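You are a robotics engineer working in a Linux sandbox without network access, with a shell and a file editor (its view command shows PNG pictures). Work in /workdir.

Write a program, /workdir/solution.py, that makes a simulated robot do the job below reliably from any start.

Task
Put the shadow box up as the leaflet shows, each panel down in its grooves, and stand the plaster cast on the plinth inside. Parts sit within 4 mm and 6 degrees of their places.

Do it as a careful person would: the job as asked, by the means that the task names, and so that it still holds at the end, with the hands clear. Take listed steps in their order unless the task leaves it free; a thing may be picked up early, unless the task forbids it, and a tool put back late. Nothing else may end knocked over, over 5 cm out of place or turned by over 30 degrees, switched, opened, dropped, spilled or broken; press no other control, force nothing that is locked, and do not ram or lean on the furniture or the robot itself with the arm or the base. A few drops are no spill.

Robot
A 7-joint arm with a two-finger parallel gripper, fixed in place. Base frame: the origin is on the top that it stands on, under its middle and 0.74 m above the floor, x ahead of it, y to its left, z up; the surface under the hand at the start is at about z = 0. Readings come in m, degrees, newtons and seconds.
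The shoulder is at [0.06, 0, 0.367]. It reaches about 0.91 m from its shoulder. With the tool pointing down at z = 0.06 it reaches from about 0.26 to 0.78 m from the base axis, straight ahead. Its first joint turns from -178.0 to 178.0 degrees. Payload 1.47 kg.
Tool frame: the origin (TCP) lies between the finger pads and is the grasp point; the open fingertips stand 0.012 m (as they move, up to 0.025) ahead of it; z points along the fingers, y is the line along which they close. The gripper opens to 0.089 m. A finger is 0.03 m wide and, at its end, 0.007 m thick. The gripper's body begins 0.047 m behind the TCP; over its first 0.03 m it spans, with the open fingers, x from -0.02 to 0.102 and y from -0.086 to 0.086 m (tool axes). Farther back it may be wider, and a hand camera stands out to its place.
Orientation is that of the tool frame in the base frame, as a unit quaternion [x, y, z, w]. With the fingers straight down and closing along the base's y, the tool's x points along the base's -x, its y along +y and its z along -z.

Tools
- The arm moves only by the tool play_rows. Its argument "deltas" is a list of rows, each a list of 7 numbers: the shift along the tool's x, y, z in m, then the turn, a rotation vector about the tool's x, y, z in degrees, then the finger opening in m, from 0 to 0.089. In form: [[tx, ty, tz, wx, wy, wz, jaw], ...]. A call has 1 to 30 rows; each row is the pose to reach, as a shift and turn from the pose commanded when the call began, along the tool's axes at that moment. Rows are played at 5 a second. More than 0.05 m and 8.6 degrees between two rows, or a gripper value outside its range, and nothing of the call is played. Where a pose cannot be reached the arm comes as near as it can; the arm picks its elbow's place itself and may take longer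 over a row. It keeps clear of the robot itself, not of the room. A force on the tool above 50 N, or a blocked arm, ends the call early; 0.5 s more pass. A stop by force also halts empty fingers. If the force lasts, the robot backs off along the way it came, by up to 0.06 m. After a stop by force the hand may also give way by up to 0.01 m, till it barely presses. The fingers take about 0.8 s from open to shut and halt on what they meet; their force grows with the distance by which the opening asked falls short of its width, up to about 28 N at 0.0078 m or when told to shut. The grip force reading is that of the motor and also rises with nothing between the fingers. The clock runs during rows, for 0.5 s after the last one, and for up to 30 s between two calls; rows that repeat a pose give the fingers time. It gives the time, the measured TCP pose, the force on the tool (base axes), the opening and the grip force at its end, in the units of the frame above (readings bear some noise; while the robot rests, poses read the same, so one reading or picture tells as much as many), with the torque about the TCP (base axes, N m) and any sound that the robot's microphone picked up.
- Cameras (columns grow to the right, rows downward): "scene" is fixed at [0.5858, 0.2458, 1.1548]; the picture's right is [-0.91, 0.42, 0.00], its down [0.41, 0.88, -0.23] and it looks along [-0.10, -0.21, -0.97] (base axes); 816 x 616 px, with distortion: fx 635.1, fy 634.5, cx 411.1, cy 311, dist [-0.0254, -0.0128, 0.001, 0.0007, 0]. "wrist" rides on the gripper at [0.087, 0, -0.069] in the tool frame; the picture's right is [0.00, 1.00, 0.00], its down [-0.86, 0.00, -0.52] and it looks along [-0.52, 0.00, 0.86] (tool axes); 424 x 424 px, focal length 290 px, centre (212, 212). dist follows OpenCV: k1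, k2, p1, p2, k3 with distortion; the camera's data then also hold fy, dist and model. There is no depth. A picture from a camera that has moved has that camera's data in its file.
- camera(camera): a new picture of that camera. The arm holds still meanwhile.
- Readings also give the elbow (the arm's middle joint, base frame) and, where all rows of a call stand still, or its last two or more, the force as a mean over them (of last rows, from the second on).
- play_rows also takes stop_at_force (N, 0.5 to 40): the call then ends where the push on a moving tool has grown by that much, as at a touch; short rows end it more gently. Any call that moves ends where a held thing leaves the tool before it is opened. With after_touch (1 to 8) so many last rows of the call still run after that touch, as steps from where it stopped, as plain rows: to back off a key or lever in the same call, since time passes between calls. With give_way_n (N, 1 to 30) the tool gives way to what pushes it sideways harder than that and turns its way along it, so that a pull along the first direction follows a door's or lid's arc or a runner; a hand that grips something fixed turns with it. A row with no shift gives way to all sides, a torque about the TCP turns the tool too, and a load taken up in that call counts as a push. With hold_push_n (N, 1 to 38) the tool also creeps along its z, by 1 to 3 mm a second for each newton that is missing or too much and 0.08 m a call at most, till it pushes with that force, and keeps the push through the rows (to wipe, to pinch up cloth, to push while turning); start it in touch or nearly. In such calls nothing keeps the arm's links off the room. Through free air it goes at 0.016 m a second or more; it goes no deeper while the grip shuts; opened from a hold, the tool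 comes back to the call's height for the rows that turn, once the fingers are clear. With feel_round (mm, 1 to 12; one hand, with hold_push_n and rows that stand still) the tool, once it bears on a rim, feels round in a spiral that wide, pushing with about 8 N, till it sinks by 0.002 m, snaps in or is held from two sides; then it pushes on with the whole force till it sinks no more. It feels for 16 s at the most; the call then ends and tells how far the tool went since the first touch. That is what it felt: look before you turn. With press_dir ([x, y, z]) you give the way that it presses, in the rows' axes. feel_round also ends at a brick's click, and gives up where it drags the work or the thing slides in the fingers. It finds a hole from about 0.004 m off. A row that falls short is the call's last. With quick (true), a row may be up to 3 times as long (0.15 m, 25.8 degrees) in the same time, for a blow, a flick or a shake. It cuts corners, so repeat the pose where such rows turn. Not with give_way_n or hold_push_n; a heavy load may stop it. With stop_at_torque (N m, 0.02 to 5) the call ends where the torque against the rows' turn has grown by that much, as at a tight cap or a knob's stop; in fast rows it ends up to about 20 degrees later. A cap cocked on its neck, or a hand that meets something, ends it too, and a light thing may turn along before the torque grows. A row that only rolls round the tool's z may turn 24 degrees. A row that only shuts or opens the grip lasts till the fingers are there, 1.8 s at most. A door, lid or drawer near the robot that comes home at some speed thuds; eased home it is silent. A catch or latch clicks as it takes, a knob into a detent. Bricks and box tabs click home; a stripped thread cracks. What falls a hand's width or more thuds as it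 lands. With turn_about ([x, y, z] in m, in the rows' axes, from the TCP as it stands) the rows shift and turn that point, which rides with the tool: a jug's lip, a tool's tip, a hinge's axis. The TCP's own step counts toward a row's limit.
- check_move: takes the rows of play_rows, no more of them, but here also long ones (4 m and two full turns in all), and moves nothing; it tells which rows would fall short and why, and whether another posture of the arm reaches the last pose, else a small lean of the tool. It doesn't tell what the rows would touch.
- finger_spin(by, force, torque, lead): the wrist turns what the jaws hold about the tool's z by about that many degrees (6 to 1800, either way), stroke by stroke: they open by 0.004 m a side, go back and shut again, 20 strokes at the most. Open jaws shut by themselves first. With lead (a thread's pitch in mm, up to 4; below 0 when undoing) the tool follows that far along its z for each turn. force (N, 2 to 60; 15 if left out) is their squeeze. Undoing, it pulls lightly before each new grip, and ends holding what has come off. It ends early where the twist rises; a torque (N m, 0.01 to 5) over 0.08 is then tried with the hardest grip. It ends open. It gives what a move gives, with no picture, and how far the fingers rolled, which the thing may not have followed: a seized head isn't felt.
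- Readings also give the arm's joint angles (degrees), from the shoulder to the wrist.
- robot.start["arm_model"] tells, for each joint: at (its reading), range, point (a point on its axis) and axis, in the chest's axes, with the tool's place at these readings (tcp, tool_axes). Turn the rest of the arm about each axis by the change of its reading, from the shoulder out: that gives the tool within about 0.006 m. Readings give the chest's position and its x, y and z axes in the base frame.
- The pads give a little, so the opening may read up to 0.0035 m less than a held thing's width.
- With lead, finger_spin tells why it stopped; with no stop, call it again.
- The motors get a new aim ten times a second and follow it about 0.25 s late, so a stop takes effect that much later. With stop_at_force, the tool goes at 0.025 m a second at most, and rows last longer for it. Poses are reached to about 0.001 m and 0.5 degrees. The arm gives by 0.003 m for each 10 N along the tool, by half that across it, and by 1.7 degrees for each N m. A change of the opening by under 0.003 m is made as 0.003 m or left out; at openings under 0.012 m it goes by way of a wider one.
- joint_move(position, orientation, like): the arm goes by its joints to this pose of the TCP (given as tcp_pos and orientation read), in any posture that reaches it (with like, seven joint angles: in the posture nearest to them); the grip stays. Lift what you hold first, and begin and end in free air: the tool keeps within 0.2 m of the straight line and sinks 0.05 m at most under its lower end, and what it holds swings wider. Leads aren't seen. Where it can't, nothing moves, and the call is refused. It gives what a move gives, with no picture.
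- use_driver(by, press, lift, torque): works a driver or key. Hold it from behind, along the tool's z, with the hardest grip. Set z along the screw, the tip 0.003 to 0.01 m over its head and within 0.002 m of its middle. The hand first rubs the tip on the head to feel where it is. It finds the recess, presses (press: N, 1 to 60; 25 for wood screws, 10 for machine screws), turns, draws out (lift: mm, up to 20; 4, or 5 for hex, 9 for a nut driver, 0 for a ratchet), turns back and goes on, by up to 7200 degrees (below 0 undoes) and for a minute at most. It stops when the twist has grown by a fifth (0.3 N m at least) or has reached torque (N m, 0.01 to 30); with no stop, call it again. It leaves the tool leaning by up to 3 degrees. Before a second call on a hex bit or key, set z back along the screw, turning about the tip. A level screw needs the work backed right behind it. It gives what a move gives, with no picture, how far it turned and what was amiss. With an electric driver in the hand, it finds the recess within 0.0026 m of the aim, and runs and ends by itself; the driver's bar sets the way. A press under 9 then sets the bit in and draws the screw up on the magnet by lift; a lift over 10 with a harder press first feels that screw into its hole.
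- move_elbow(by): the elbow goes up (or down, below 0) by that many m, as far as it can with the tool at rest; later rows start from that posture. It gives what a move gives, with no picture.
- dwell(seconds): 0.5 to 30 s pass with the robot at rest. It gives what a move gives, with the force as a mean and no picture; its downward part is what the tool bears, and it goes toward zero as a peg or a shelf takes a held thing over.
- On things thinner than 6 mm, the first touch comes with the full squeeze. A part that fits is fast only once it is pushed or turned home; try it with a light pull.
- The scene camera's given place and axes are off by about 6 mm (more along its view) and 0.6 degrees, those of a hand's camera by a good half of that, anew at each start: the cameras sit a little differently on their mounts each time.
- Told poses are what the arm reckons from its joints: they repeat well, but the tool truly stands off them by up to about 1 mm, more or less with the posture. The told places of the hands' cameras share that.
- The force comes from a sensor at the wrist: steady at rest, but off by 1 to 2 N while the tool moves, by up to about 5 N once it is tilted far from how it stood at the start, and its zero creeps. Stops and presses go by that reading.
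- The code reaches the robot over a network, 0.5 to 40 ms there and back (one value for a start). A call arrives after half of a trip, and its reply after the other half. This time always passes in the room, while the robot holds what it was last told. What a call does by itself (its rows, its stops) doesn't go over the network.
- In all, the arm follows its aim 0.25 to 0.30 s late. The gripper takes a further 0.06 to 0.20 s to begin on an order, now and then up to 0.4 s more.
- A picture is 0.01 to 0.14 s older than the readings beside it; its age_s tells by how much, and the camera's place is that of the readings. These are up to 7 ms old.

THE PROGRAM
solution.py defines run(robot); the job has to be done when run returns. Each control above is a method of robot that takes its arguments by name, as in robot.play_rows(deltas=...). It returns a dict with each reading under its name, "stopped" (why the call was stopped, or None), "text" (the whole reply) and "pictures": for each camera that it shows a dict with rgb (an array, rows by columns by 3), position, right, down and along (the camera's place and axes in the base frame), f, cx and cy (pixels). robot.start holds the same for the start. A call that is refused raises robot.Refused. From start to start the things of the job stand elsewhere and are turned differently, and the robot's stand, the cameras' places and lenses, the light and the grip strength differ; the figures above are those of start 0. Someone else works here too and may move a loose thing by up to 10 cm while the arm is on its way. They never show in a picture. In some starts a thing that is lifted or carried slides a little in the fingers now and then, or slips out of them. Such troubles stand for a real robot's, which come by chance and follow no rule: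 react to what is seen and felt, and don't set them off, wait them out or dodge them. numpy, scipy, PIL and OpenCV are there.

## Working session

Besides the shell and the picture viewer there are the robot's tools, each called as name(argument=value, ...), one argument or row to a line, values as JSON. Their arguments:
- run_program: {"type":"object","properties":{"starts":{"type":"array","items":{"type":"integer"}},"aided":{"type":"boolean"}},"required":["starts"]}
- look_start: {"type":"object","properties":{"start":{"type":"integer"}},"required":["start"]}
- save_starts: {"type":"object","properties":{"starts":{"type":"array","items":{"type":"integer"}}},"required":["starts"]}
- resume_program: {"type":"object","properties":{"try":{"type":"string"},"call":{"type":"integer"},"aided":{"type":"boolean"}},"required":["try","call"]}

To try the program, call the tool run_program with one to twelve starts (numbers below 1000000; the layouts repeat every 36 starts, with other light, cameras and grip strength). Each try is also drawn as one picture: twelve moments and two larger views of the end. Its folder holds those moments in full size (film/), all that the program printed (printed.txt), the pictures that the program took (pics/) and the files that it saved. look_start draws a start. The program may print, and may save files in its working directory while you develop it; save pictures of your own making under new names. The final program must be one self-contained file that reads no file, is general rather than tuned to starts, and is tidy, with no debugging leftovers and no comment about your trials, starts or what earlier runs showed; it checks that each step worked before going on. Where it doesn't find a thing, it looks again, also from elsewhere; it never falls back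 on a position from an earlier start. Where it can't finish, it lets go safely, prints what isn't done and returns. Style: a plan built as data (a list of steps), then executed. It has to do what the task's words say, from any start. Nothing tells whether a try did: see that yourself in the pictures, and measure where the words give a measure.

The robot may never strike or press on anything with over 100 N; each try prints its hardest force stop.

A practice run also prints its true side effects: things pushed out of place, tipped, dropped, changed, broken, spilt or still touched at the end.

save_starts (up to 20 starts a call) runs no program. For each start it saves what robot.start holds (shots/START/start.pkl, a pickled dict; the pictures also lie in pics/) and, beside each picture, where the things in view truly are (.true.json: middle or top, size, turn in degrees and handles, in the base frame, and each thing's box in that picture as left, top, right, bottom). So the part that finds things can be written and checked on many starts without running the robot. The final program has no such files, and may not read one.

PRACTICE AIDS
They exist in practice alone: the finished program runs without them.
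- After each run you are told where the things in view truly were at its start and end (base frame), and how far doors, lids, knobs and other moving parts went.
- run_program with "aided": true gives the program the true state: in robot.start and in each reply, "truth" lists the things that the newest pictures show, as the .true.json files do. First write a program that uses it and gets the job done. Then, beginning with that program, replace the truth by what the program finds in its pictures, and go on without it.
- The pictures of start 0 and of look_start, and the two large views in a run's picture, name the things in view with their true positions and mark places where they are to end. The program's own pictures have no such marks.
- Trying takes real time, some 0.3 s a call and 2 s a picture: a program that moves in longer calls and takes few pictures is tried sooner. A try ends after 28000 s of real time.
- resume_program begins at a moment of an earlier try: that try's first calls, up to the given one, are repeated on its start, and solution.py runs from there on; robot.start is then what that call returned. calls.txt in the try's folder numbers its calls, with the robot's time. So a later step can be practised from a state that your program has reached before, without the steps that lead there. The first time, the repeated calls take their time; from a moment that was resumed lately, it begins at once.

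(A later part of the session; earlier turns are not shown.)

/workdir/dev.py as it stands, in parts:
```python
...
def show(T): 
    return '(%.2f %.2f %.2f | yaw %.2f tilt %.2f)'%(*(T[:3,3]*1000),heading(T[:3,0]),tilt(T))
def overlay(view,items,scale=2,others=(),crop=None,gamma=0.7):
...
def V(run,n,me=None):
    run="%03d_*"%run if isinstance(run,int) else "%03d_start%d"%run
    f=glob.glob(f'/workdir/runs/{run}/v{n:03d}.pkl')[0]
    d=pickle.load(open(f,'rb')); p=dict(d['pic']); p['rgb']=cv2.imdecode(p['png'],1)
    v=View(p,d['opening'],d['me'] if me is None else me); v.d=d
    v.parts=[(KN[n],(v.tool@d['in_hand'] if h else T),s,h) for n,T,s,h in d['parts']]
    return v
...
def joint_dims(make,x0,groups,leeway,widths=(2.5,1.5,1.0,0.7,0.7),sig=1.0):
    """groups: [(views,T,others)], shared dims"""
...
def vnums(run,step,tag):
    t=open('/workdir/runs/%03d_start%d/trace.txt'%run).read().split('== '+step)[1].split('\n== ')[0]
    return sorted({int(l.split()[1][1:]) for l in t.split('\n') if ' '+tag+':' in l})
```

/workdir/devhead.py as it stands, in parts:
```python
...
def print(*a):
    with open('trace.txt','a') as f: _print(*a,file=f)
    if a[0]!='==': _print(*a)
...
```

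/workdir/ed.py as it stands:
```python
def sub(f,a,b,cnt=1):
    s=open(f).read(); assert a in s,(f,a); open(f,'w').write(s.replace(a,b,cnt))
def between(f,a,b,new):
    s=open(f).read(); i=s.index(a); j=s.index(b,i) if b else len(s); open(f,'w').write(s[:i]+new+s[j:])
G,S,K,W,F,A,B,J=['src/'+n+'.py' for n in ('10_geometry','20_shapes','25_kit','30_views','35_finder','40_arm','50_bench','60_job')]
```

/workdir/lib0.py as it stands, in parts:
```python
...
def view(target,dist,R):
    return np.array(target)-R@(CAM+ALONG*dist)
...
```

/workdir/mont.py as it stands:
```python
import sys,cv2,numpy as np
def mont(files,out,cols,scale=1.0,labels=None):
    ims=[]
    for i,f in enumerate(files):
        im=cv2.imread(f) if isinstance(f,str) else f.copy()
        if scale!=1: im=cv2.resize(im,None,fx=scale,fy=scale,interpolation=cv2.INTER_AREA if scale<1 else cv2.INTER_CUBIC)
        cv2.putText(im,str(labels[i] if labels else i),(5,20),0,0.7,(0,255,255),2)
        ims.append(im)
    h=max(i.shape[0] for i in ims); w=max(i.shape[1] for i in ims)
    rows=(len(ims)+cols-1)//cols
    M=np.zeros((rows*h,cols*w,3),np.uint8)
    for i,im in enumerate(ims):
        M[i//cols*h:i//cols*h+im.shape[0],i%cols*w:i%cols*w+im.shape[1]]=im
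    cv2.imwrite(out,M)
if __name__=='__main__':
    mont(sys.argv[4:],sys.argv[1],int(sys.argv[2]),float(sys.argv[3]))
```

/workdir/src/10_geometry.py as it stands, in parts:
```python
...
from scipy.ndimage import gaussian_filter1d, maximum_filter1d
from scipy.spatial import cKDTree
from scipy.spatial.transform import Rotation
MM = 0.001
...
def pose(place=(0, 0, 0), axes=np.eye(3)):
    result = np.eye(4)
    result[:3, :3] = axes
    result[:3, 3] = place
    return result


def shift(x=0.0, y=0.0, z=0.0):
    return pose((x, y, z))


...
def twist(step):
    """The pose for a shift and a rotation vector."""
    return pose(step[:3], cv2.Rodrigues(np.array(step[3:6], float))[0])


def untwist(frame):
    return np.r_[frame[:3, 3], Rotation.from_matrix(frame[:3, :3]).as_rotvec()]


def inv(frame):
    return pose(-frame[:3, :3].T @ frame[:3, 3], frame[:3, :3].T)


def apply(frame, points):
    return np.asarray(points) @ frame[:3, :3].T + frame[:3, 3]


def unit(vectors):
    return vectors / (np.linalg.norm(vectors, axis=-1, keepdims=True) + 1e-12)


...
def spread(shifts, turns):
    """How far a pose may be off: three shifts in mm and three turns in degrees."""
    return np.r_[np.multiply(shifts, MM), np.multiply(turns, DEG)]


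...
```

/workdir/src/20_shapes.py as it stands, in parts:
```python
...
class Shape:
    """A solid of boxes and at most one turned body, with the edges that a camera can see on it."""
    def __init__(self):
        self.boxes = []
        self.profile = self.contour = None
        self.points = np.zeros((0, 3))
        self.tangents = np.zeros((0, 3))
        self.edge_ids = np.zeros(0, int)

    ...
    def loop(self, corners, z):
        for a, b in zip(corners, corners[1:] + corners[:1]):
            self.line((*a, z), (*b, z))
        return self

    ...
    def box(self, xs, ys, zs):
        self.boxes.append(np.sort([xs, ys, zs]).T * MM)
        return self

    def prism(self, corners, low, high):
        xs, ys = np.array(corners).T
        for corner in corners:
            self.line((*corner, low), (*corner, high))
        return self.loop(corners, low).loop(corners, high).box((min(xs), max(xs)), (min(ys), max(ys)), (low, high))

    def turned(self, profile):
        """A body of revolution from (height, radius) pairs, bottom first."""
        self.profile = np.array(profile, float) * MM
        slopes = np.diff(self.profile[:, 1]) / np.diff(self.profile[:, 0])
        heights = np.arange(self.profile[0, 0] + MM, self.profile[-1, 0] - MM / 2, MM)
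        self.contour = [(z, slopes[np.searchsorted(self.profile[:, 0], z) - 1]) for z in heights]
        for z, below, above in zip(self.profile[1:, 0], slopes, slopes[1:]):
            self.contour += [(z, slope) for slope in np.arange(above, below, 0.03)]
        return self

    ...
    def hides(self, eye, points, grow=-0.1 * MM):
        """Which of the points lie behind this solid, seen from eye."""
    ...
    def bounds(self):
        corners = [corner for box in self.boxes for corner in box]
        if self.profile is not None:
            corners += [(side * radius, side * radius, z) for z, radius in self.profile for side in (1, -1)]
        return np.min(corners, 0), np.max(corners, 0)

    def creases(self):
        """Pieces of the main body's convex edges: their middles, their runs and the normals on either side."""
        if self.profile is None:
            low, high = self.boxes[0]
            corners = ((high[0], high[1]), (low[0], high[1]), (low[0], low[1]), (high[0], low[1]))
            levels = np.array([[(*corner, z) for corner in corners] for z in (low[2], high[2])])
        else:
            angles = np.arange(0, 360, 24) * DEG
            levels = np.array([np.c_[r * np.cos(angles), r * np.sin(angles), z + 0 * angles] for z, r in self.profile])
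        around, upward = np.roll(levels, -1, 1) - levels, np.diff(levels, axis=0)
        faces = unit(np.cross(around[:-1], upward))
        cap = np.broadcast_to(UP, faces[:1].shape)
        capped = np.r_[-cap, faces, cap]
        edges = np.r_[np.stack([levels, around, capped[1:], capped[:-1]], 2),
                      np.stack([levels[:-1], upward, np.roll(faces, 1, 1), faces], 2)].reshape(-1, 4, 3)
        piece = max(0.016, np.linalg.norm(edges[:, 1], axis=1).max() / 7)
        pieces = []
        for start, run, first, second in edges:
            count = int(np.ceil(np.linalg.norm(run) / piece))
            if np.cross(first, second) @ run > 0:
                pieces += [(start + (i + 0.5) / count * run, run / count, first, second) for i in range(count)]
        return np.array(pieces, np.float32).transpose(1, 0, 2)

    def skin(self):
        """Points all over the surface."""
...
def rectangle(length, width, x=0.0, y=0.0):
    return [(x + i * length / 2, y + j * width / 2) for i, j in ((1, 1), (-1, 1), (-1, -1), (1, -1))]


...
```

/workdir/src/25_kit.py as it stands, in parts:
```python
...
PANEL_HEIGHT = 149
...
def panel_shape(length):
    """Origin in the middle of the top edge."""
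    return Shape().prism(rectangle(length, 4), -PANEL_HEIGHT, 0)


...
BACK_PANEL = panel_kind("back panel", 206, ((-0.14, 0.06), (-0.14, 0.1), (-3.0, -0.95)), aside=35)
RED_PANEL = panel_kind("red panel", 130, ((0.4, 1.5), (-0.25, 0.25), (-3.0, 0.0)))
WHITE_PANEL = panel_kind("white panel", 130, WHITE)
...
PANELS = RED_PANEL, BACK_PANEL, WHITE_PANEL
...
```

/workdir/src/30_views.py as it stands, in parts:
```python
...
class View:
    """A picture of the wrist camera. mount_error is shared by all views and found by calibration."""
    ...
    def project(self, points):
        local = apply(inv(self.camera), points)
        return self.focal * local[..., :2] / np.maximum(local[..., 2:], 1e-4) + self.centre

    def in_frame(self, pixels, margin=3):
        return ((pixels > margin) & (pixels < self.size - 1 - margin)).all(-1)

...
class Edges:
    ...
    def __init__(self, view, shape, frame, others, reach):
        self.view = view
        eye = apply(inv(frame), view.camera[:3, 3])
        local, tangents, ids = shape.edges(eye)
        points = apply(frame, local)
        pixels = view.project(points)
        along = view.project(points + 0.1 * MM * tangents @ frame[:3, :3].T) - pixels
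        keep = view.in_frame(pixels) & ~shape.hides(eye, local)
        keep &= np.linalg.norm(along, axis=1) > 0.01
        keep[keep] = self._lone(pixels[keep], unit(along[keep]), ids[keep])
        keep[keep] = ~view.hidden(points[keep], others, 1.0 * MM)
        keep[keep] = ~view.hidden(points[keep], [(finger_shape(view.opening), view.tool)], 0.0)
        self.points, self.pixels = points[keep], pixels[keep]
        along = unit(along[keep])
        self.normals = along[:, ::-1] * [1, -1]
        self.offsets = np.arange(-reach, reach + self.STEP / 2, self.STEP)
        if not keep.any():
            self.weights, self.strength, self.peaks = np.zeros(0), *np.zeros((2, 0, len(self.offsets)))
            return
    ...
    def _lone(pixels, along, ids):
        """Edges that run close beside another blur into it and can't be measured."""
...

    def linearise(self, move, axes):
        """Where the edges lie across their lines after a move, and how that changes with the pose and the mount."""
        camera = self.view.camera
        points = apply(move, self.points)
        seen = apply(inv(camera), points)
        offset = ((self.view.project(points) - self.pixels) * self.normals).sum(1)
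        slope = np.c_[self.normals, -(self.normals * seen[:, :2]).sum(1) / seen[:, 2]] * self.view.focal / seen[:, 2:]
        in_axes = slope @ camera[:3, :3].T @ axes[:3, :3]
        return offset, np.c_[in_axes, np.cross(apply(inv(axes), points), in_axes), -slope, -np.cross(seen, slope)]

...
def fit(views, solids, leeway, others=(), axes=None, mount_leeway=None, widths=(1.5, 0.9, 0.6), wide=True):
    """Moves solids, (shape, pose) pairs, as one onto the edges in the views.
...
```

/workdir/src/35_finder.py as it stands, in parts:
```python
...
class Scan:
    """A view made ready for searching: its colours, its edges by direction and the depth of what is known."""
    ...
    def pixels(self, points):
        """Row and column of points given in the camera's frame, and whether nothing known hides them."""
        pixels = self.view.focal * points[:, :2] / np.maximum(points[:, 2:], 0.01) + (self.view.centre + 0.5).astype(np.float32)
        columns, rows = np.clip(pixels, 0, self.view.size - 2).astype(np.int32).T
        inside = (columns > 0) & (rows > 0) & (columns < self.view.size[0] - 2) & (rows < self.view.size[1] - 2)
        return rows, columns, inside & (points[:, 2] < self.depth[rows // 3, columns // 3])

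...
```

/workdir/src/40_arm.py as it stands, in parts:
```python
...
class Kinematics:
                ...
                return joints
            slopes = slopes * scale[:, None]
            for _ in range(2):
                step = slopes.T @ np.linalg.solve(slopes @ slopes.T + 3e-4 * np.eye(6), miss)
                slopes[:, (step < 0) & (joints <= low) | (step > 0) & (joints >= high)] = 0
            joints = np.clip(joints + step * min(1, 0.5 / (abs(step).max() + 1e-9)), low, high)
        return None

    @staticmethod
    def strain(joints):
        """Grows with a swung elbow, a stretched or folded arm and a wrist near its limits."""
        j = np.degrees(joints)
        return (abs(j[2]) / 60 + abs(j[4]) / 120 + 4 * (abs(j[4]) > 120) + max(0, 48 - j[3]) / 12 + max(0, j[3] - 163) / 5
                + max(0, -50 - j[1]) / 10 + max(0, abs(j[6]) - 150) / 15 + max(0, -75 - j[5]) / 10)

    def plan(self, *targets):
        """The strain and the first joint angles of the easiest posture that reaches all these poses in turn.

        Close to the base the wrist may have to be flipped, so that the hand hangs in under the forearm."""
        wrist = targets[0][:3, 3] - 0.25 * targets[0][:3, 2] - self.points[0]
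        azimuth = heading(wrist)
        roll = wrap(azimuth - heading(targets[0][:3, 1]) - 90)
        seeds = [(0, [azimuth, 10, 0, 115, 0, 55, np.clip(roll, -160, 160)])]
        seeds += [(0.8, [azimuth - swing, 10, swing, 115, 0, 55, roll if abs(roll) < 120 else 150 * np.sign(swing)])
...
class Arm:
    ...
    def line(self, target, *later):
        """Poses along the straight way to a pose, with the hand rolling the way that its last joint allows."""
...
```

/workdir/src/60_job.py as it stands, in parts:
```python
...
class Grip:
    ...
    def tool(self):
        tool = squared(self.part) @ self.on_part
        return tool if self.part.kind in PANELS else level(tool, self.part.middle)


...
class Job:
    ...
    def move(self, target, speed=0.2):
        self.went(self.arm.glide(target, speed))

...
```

```bash
cd /workdir && for d in runs/012_start0 runs/012_start9 runs/012_start6; do echo == $d; grep -B6 -A2 -i "left the tool\|LOST\|slipped" $d/printed.txt | cut -c1-260 | tail -9; done; echo; grep -B8 -A3 LOST runs/017_start46/printed.txt runs/018_start80/trace.txt -h | cut -c1-330
```

```text
== runs/012_start0
  t229 v37 check: share 0.74 sup 86 [ 0.62  0.    1.76 -0.01 -0.22  0.  ]
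== back panel
  t229 v37 choose: 0.0004 [-35.   0. -20.   0. 180.   0.]
  t234 v38 pick: share 0.48 sup 83 [ 1.34  0.93 -1.18 -1.94 -0.26  0.25]
  t236 v39 pick: share 0.54 sup 181 [ 0.3   0.07 -1.79  0.2  -0.41  0.12]
  t240 v39 grip: 0.0040 [0.0, 0.0, 0.2]
  t245 v39 lost: time_s: 244.7; tcp_pos: [0.281, 0.3011, 0.3597]; orientation: [0.908, 0.419, -0.003, -0.014]; force: [0.7, -0.6, -0.2]; wrist_torque: [0.05, 0.01, 0.01]; opening: 0.0; gripper_force: 21.1; joint angles: [52.4, -20.1, 0.4, 131.7, 1.9, 67.9, 2.6
not done: back panel the part slipped out of the fingers
== runs/012_start9
  t206 v32 check: share 0.71 sup 88 [ 0.17 -0.11  1.48 -0.04  0.29 -0.  ]
== back panel
  t206 v32 choose: 0.0009 [-35.   0. -20.   0. 180.   0.]
  t213 v33 pick: share 0.55 sup 91 [-1.6   2.97 -2.56  0.06 -0.96 -0.44]
  t214 v34 pick: share 0.65 sup 239 [ 2.61 -0.15 -0.58 -1.95  0.77  0.35]
  t218 v34 grip: 0.0040 [-0.2, 1.0, 0.0]
  t221 v34 lost: time_s: 221.1; tcp_pos: [0.3496, 0.2549, 0.3582]; orientation: [1.0, 0.0, -0.003, -0.015]; force: [-0.2, -0.6, 0.1]; wrist_torque: [0.09, -0.04, -0.02]; opening: 0.0; gripper_force: 21.3; joint angles: [38.7, -17.9, 1.7, 130.2, 2.2, 66.9, 39.4
not done: back panel the part slipped out of the fingers
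== runs/012_start6
  t88 v15 check: share 0.81 sup 55 [0.27 0.22 0.45 0.1  0.06 0.62]
== front left post
  t88 v15 choose: 0.2871 [   0.      0.    -15.    127.28 -127.28   -0.  ]
  t98 v16 pick: share 0.88 sup 105 [-1.48  0.98 -0.16 -0.07 -0.11  0.06]
  t99 v17 pick: share 0.83 sup 260 [-0.1   0.02 -0.01  0.04 -0.01 -0.15]
  t103 v17 grip: 0.0241 [0.3, 0.6, 0.4]
  t106 v17 lost: time_s: 105.7; tcp_pos: [0.2869, -0.6141, 0.3279]; orientation: [1.0, 0.0, 0.0, -0.001]; force: [0.2, 0.0, 0.3]; wrist_torque: [0.01, 0.02, 0.0]; opening: 0.0; gripper_force: 15.1; joint angles: [-68.8, 40.0, -1.6, 60.0, 1.0, 80.1, -70.2]; elb
not done: front left post the part slipped out of the fingers

  t231 v34 home: [ 0.14 -0.72  0.11] [-0.3, -0.5, 0.4] True
  t235 v35 check: share 0.75 sup 128 [-0.59 -0.1 -0.09 -0.07 -0.24 -0. ]
== plaster cast
  t235 v35 choose: 2.2480 [ 0. 0. -3. 127.28 127.28 0. ] 0.0460
  t243 v36 pick: share 0.97 sup 45 [ 2.83 -0.44 0.81 -0.01 1.13 0.04]
  t246 v37 still: share 0.00 sup 0 [ 0. 0. 0. 0. -0. 0.]
  t246 v37 pick: share 0.97 sup 45 [-0.01 0.16 0.25 -0.03 0.19 -0. ]
  t251 v37 grip: 0.0293 [-0.6, -0.3, 0.3]
  t252 v37 LOST: time_s: 252.3; tcp_pos: [0.3462, 0.1711, 0.1249]; orientation: [0.708, 0.706, 0.0, 0.0]; force: [-0.7, -0.5, 0.1]; wrist_torque: [0.08, -0.1, -0.02]; opening: 0.0; gripper_force: 21.4; joint angles: [30.0, 0.7, 0.9, 157.0, -0.1, 22.3, -58.9]; elbow: [0.108, 0.029, 0.659]; joints allow a turn about the tool's z o
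plaster cast: the cast slipped out of the fingers
== plaster cast
  t260 v40 review: red panel share 0.71 sup 194 [-1.7 -2.06 -1.24 0.44 -0.2 -0.13]
```

```bash
cd /workdir && export OMP_NUM_THREADS=1 OPENBLAS_NUM_THREADS=1 && cat > tmp/a.py <<'E'
import sys; sys.path.insert(0,'/workdir')
from dev import *
ims=[overlay(V((17,72),45),[],gamma=0.6,crop=(172,70,252,270),scale=4),overlay(V((17,72),44),[],gamma=0.6,crop=(162,70,262,270),scale=4),overlay(V((18,76),38),[],gamma=0.5,crop=(260,40,424,240),scale=4),overlay(V((18,76),38),[],gamma=0.5,crop=(324,180,424,380),scale=4)]
cv2.imwrite('tmp/o.png',np.hstack(ims))
E
python tmp/a.py
```

```text
(no output)
```

View /workdir/tmp/o.png

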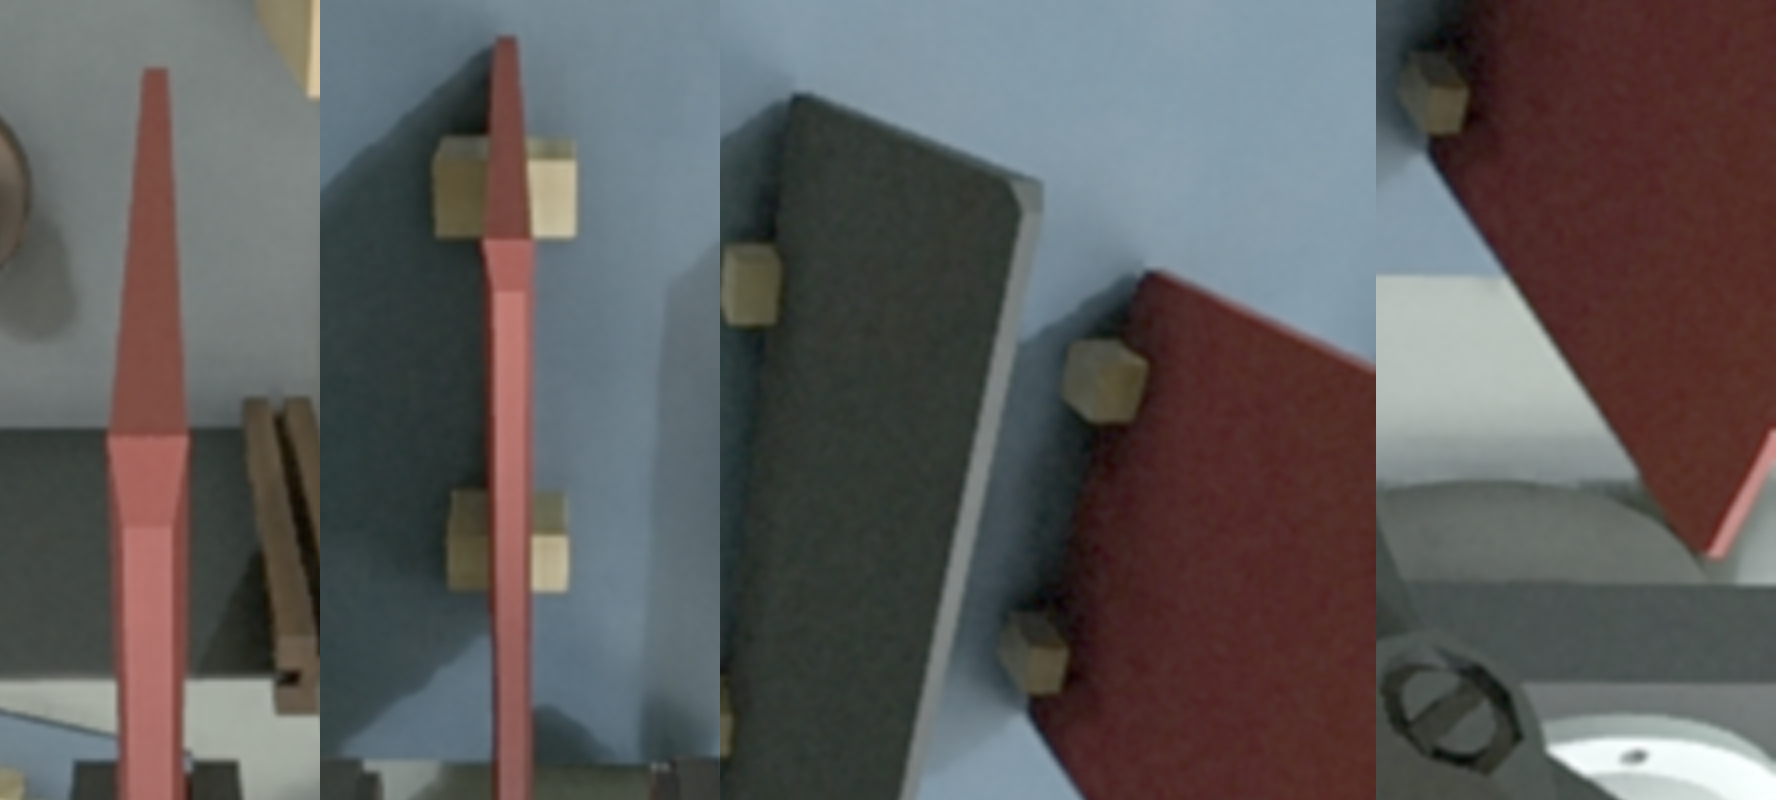

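```bash
cd /workdir && export OMP_NUM_THREADS=1 OPENBLAS_NUM_THREADS=1 && python - <<'E'
from ed import *
sub(G,"from scipy.spatial import cKDTree","from scipy.spatial import ConvexHull, cKDTree")
sub(S,"        self.profile = self.contour = None\n","        self.profile = self.contour = self.sheet = None\n")
sub(S,"            low, high = self.boxes[0]\n","            low, high = self.bounds() if self.sheet else self.boxes[0]\n")
sub(S,"    def turned(self, profile):",'''    def taper(self, wide, base, narrow, end):
        """A tapered end on a thin sheet, from the wide outline at one height to the narrow one at another."""
        self.sheet = True
        for a, b in zip(wide, narrow):
            self.line((*a, base), (*b, end))
        xs, ys = np.array(narrow).T
        return self.loop(narrow, end).box((min(xs), max(xs)), (min(ys), max(ys)), (base, end))

    def turned(self, profile):''')
sub(W,'''        keep[keep] = self._lone(pixels[keep], unit(along[keep]), ids[keep])
''','''        outermost = shape.sheet and self._outermost(pixels, view.in_frame(pixels, -1500))
        keep[keep] = self._lone(pixels[keep], unit(along[keep]), ids[keep]) | (outermost[keep] if shape.sheet else False)
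''')
sub(W,'''    def linearise(self''','''    @staticmethod
    def _outermost(pixels, valid):
        if valid.sum() < 4:
            return valid
        sides = ConvexHull(pixels[valid], qhull_options="QJ").equations
        return (pixels @ sides[:, :2].T + sides[:, 2]).max(1) > -0.5

    def linearise(self''')
E
cat > t7.py <<'E'
from dev import *
def make(L):
  def f(x):
    dl,th,H,b,ex,fl=x
    w,n=rectangle(L+dl,th),rectangle(L+dl-2*ex,fl)
    return Shape().prism(w,-H+b,-b).taper(w,-b,n,0).taper(w,-H+b,n,-H)
  return f
x0=np.array([0,4,149,4,3.5,2.6])
for kind,L,st in ((RED_PANEL,130,'red panel'),(WHITE_PANEL,130,'white panel'),(BACK_PANEL,206,'back panel')):
  G=[]
  for run in ((17,72),):
    ns=vnums(run,st,'pick')[:2]
    vs=[V(run,n) for n in range(ns[-1]+1)]
    last=V(run,ns[-1]); T=[T for k,T,s,h in last.parts if k is kind][0]
    views=[v for v in vs[:13]]+[V(run,n) for n in ns]
    views=[View.__new__(View) for v in views] and views
    for v in views: v.mount_error=last.mount_error
    oth=[(k.shape,P) for k,P,s,h in last.parts if k is not kind and not s]
    G.append((views,T,oth))
    n=vnums(run,st,'corners')[0]; v=V(run,n); T=[T for k,T,s,h in v.parts if k is kind][0]
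    G.append(([v],T,[]))
  x,Ts,sh=joint_dims(make(L),x0,G,spread((3,3,3),(2,2,2)),widths=(4,2.5,1.5,1,0.7,0.7))
  print(st,x,sh,show(Ts[0]))
  cv2.imwrite('tmp/o_%s.png'%st[:3],np.hstack([overlay(G[1][0][0],[(make(L)(x),Ts[1])],crop=(172,70,252,270),scale=4),overlay(G[0][0][-1],[(make(L)(x),Ts[0])],crop=(172,70,252,270),scale=4)]))
cv2.imwrite('tmp/o.png',np.hstack([cv2.imread('tmp/o_%s.png'%s) for s in ('red','whi','bac')]))
E
timeout 500 python -u t7.py
```

```text
red panel [  0.41   3.18 148.85   2.56   3.22   2.75] [0.74 0.65] (167.84 285.43 157.78 | yaw 43.48 tilt 1.57)
white panel [  0.02   4.04 146.55   4.24   2.88   3.73] [0.85 0.81] (229.62 219.14 157.49 | yaw 43.28 tilt 2.13)
back panel [ -0.19   3.44 148.14   3.08   2.94   3.22] [0.73 0.74] (105.93 350.55 155.82 | yaw 43.30 tilt 1.74)
```

View /workdir/tmp/o.png

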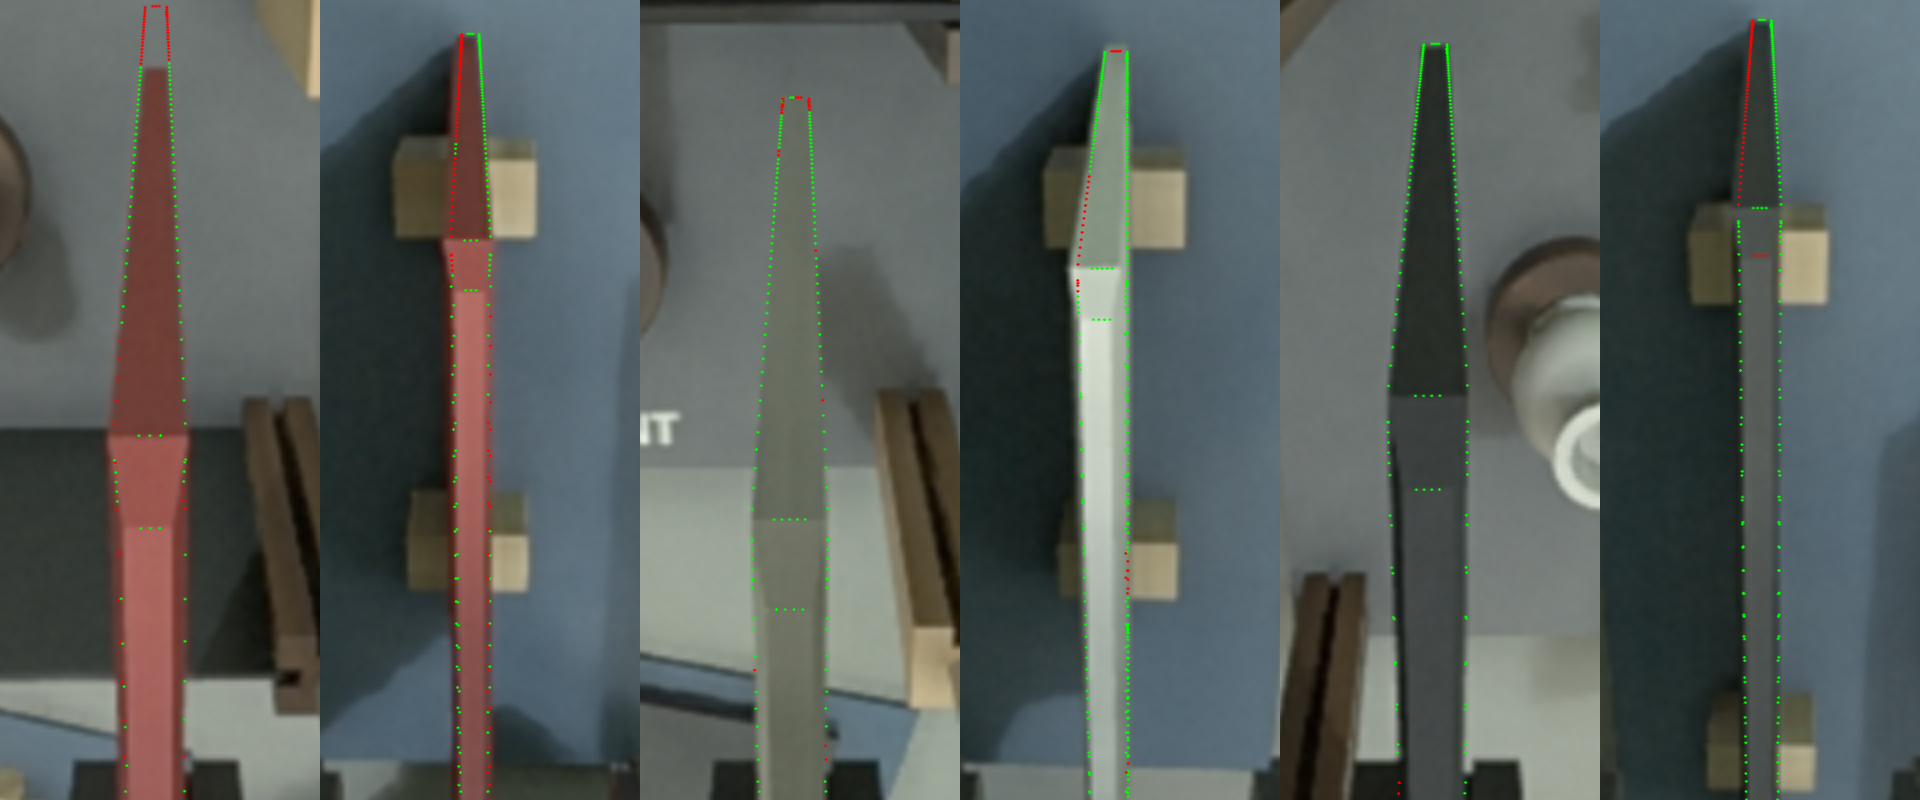

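```bash
cd /workdir && export OMP_NUM_THREADS=1 OPENBLAS_NUM_THREADS=1 && python - <<'E'
from ed import *
sub(K,"    return Shape().prism(rectangle(length, 4), -PANEL_HEIGHT, 0)\n",'''    wide, narrow = rectangle(length, 4), rectangle(length - 6, 2.6)
    shape = Shape().prism(wide, 4 - PANEL_HEIGHT, -4)
    return shape.taper(wide, -4, narrow, 0).taper(wide, 4 - PANEL_HEIGHT, narrow, -PANEL_HEIGHT)
''')
open(W,'a').write('''def edge_distances(view):
    """For each of eight directions, how far each half pixel lies from an edge that runs that way."""
    image = cv2.GaussianBlur(cv2.resize(view.image, None, fx=2, fy=2, interpolation=cv2.INTER_CUBIC), (0, 0), 1.2)
    slopes = np.stack([cv2.Sobel(image, cv2.CV_32F, *order, scale=25) for order in ((1, 0), (0, 1))])
    across, down = np.take_along_axis(slopes, (slopes ** 2).sum(0).argmax(2)[None, ..., None], 3)[..., 0]
    edges = cv2.Canny(across.astype(np.int16), down.astype(np.int16), 110, 200, L2gradient=True) > 0
    angle = np.arctan2(across, -down)
    return np.array([cv2.distanceTransform(np.uint8(~edges | (abs(np.sin(angle - k * np.pi / 8)) > 0.36)), cv2.DIST_L2, 3) / 2
                     for k in range(8)])


def slides(view, shape, frame, leeway):
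    """The likeliest poses of a held solid, which may have slid far between the pads."""
    distances, fingers = edge_distances(view), Scan(view, 0)
    eye = apply(inv(frame), view.camera[:3, 3])
    points, tangents, ids = shape.edges(eye)
    shown = ~shape.hides(eye, points)
    lengths = np.minimum(np.linalg.norm(np.roll(points, 1, 0) - points, axis=1), np.linalg.norm(np.roll(points, -1, 0) - points, axis=1))
    pixels = view.project(apply(frame, points[shown]))
    ends = view.project(apply(frame, (points + tangents * lengths[:, None])[shown]))
    crowd = cKDTree(pixels).query_ball_point(pixels, 2.0, return_length=True)
    spacing = np.linalg.norm(ends - pixels, axis=1)
    random = np.random.default_rng(0)
    chance = np.minimum(1 / crowd, 1) * np.clip(4 / (spacing + 1e-9), 0, 1) ** 0
    picked = random.random(len(chance)) < chance * 250 / chance.sum()
    local = apply(inv(view.tool) @ frame, points[shown][picked]).T.astype(np.float32)
    runs = ((inv(view.tool) @ frame)[:3, :3] @ (tangents * lengths[:, None])[shown][picked].T).astype(np.float32)
    weights = (np.clip(spacing * crowd / 4, 0, 1) / (spacing + 1e-9))[picked].astype(np.float32)
    camera = inv(view.camera) @ view.tool
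    steps = random.normal(size=(16000, 6)) * leeway
    steps[0] = 0
    for width, keep in ((5, 300), (3, 150), (2, 80), (1.3, 50), (1, 30), (0.8, 30)):
        axes = (camera[:3, :3] @ Rotation.from_rotvec(steps[:, 3:]).as_matrix()).astype(np.float32)
        seen = axes @ local + apply(camera, steps[:, :3]).astype(np.float32)[..., None]
        moved = axes @ runs
        depth = np.maximum(seen[:, 2:], 0.01)
        rays = seen[:, :2] / depth
        along = view.focal * (moved[:, :2] - rays * moved[:, 2:]) / depth
        x, y = np.clip(2 * (view.focal * rays + view.centre.astype(np.float32)[:, None]) + 1, 0, 2 * view.size[0] - 3).astype(np.int32).transpose(1, 0, 2)
        visible = (np.minimum(x, y) > 0) & (np.maximum(x, y) < 2 * view.size[0] - 3) & (depth[:, 0] < fingers.depth[y // 6, x // 6])
        way = np.rint(np.arctan2(along[:, 1], along[:, 0]) * (8 / np.pi)).astype(np.int32) % 8
        gains = np.exp(-0.5 * (distances[way, y, x] / width) ** 2) - 0.45
        merit = (visible * gains * np.hypot(along[:, 0], along[:, 1]) * weights).sum(1)
        best = steps[np.argsort(-merit)[:4000]]
        cells = np.rint(best[:, [0, 2]] / 0.008).astype(int) @ [100, 1]
        rank = np.tril(cells[:, None] == cells, -1).sum(1)
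        leaders, best = best[rank == 0], best[rank < keep // 6][:keep]
        jitter = np.minimum(leeway, spread((0.5, 0.15, 0.7), (0.1, 0.35, 0.15)) * width)
        steps = np.r_[best, np.repeat(best, 3000 // keep, 0) + random.normal(size=(3000 // keep * len(best), 6)) * jitter]
    return [view.tool @ twist(step) @ inv(view.tool) @ frame for step in leaders[:4]]


''')
E
cat > t8.py <<'E'
from dev import *
import time
rng=np.random.default_rng(1)
cases=[((17,72),41),((17,72),45),((17,72),56),((16,42),40),((16,42),44),((16,42),48),((18,77),24),((18,81),19)]
ims=[]
for run,n in cases:
    v=V(run,n); k,T=[(k,T) for k,T,s,h in v.parts if h][0]
    mid=(k.skin.max(0)+k.skin.min(0))/2
    tc=min((np.array(t['centre']) for t in v.d['truth']),key=lambda c:np.linalg.norm(c-apply(T,mid)))
    for off in ((0,0),(-15,12),(10,-18)) if k in PANELS else ((0,0),):
        T0=v.tool@shift(off[0]*MM,0,off[1]*MM)@inv(v.tool)@T
        t0=time.time()
        C=slides(v,k.shape,T0,spread((14,0.6,14),(0.4,4,0.5))); t1=time.time()
        R=[fit([v],[(k.shape,c)],spread((2,0.7,3),(0.5,1,0.5)),axes=v.tool) for c in C]
        r=max(R,key=lambda r:r.score)
        e=lambda P:(apply(inv(v.tool),tc)-apply(inv(v.tool),apply(P,mid)))/MM
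        print(run,n,k.name,off,'coarse',e(C[0]).round(1),'fine',e(r.pose).round(1),'pitch %.1f'%np.degrees(untwist(inv(v.tool)@r.pose@inv(T)@v.tool)[4]),'sh %.2f'%r.share,[int(x.score) for x in R],'%.1f %.1f'%(t1-t0,time.time()-t1))
        if off==(0,0): ims.append(overlay(v,[(k.shape,r.pose)],crop=(152,40,272,424),scale=2))
mont(ims,'tmp/o.png',8)
E
timeout 500 python -u t8.py
```

```text
(17, 72) 41 back panel (0, 0) coarse [-0.8  0.9  1.8] fine [-1.3  0.5  0.4] pitch -0.1 sh 0.80 [45, 44, 45, 44] 1.2 0.2
(17, 72) 41 back panel (-15, 12) coarse [-0.8  0.3 -1.3] fine [-1.3  0.6  0.2] pitch -0.1 sh 0.80 [45, 45, 31, 45] 0.9 0.2
(17, 72) 41 back panel (10, -18) coarse [ 2.6 -0.7 36.9] fine [-0.  -2.  36.7] pitch 5.8 sh 0.64 [24, 19, 23, 20] 1.2 0.2
(17, 72) 45 red panel (0, 0) coarse [0.6 0.4 0.4] fine [ 0.4  0.5 -0. ] pitch -0.1 sh 0.75 [35, 36, 36, 36] 0.9 0.2
(17, 72) 45 red panel (-15, 12) coarse [ 1.7  0.5 -0.2] fine [ 0.6  0.3 -8.3] pitch -0.9 sh 0.76 [35, 34, 34, 34] 0.9 0.2
(17, 72) 45 red panel (10, -18) coarse [1.  0.6 2.2] fine [0.4 0.5 0.1] pitch -0.1 sh 0.74 [36, 36, 34, 5] 1.0 0.2
(17, 72) 56 white panel (0, 0) coarse [-1.  -1.4  2.2] fine [-0.9 -1.4  1.4] pitch -0.2 sh 0.82 [45, 44, 44, 39] 0.9 0.2
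(17, 72) 56 white panel (-15, 12) coarse [ 1.  -1.4  3.4] fine [-0.9 -1.4  1. ] pitch -0.1 sh 0.82 [44, 45, 43, 28] 1.1 0.2
(17, 72) 56 white panel (10, -18) coarse [-1.2 -1.3  4.3] fine [-1.  -1.4  1.4] pitch -0.2 sh 0.82 [45, 43, 3, 4] 1.1 0.2
(16, 42) 40 back panel (0, 0) coarse [ 2.4  0.  48.3] fine [-1.1  0.4  0.3] pitch 0.2 sh 0.78 [17, 49, 19, 49] 1.2 0.3
(16, 42) 40 back panel (-15, 12) coarse [-2.   0.6  3.5] fine [-1.   0.5 -0.7] pitch 0.4 sh 0.78 [49, 49, 50, 17] 1.3 0.2
(16, 42) 40 back panel (10, -18) coarse [ 0.2  0.6 51.5] fine [-3.2 -0.  51.5] pitch 3.2 sh 0.67 [17, 16, 23, 20] 1.2 0.2
(16, 42) 44 red panel (0, 0) coarse [-1.8  0.7  7.5] fine [-0.4  0.4  3.9] pitch -0.6 sh 0.73 [29, 30, 38, 34] 1.4 0.2
(16, 42) 44 red panel (-15, 12) coarse [-0.6  0.7  4.7] fine [-0.5  0.6  2.4] pitch -1.2 sh 0.71 [30, 29, 34, 29] 1.1 0.2
(16, 42) 44 red panel (10, -18) coarse [-4.4  0.3 32.8] fine [-2.9  1.3 26.2] pitch 2.7 sh 0.67 [29, 29, 31, 16] 1.2 0.1
(16, 42) 48 white panel (0, 0) coarse [ 0.1 -1.4 -1. ] fine [-0.5 -1.2  1.4] pitch -0.0 sh 0.71 [38, 38, 38, 38] 0.9 0.3
(16, 42) 48 white panel (-15, 12) coarse [ 0.6 -1.3 -2.8] fine [-0.4 -1.2  1.1] pitch 0.0 sh 0.71 [38, 38, 40, 38] 1.1 0.2
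(16, 42) 48 white panel (10, -18) coarse [-0.2 -1.3 39.8] fine [-0.2 -1.1 39. ] pitch 2.8 sh 0.53 [10, 14, 14, 3] 0.8 0.2
(18, 77) 24 end post (0, 0) coarse [-19.3  -1.1  40.9] fine [-16.8  -1.2  39.5] pitch -2.2 sh 0.47 [8, 2, 6, -3] 1.0 0.2
(18, 81) 19 corner post (0, 0) coarse [-10.1   1.8  39.9] fine [-9.4  1.9  5.1] pitch 2.6 sh 0.55 [9, 18, 8, 3] 0.7 0.2
```

```bash
cd /workdir && export OMP_NUM_THREADS=1 OPENBLAS_NUM_THREADS=1 && cat > tmp/a.py <<'E'
import sys; sys.path.insert(0,'/workdir')
from dev import *
ims=[]
for run,n in [((18,77),24),((18,81),19),((18,81),15)]:
    v=V(run,n); k,T=[(k,T) for k,T,s,h in v.parts if h][0]
    mid=(k.skin.max(0)+k.skin.min(0))/2
    tc=min((np.array(t['centre']) for t in v.d['truth']),key=lambda c:np.linalg.norm(c-apply(T,mid)))
    P=pose(tc-apply(T,mid))@T
    r=fit([v],[(k.shape,P)],spread((2,0.7,3),(0.5,1,0.5)),axes=v.tool); print(r.share,r.score,untwist(inv(v.tool)@r.move@v.tool)/U)
    ims.append(overlay(v,[(k.shape,r.pose)],crop=(112,100,312,424),scale=2.5))
d=edge_distances(v).min(0); ims.append(cv2.resize(np.dstack([(d>0.1)*255]*3).astype(np.uint8)[200:,224:624],None,fx=1.25,fy=1.25))
mont(ims,'tmp/o.png',4)
E
python tmp/a.py
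```

```text
0.8468502990596638 42.7039935801352 [ 0.58 -0.58 -0.17  0.15 -0.92  0.11]
0.8160252554031419 43.26662656192675 [ 0.7  -0.15 -0.76  0.3  -0.51  0.1 ]
0.7618132464694776 34.217195594684874 [-0.16  1.08  0.3  -0.11  0.07  0.27]
```

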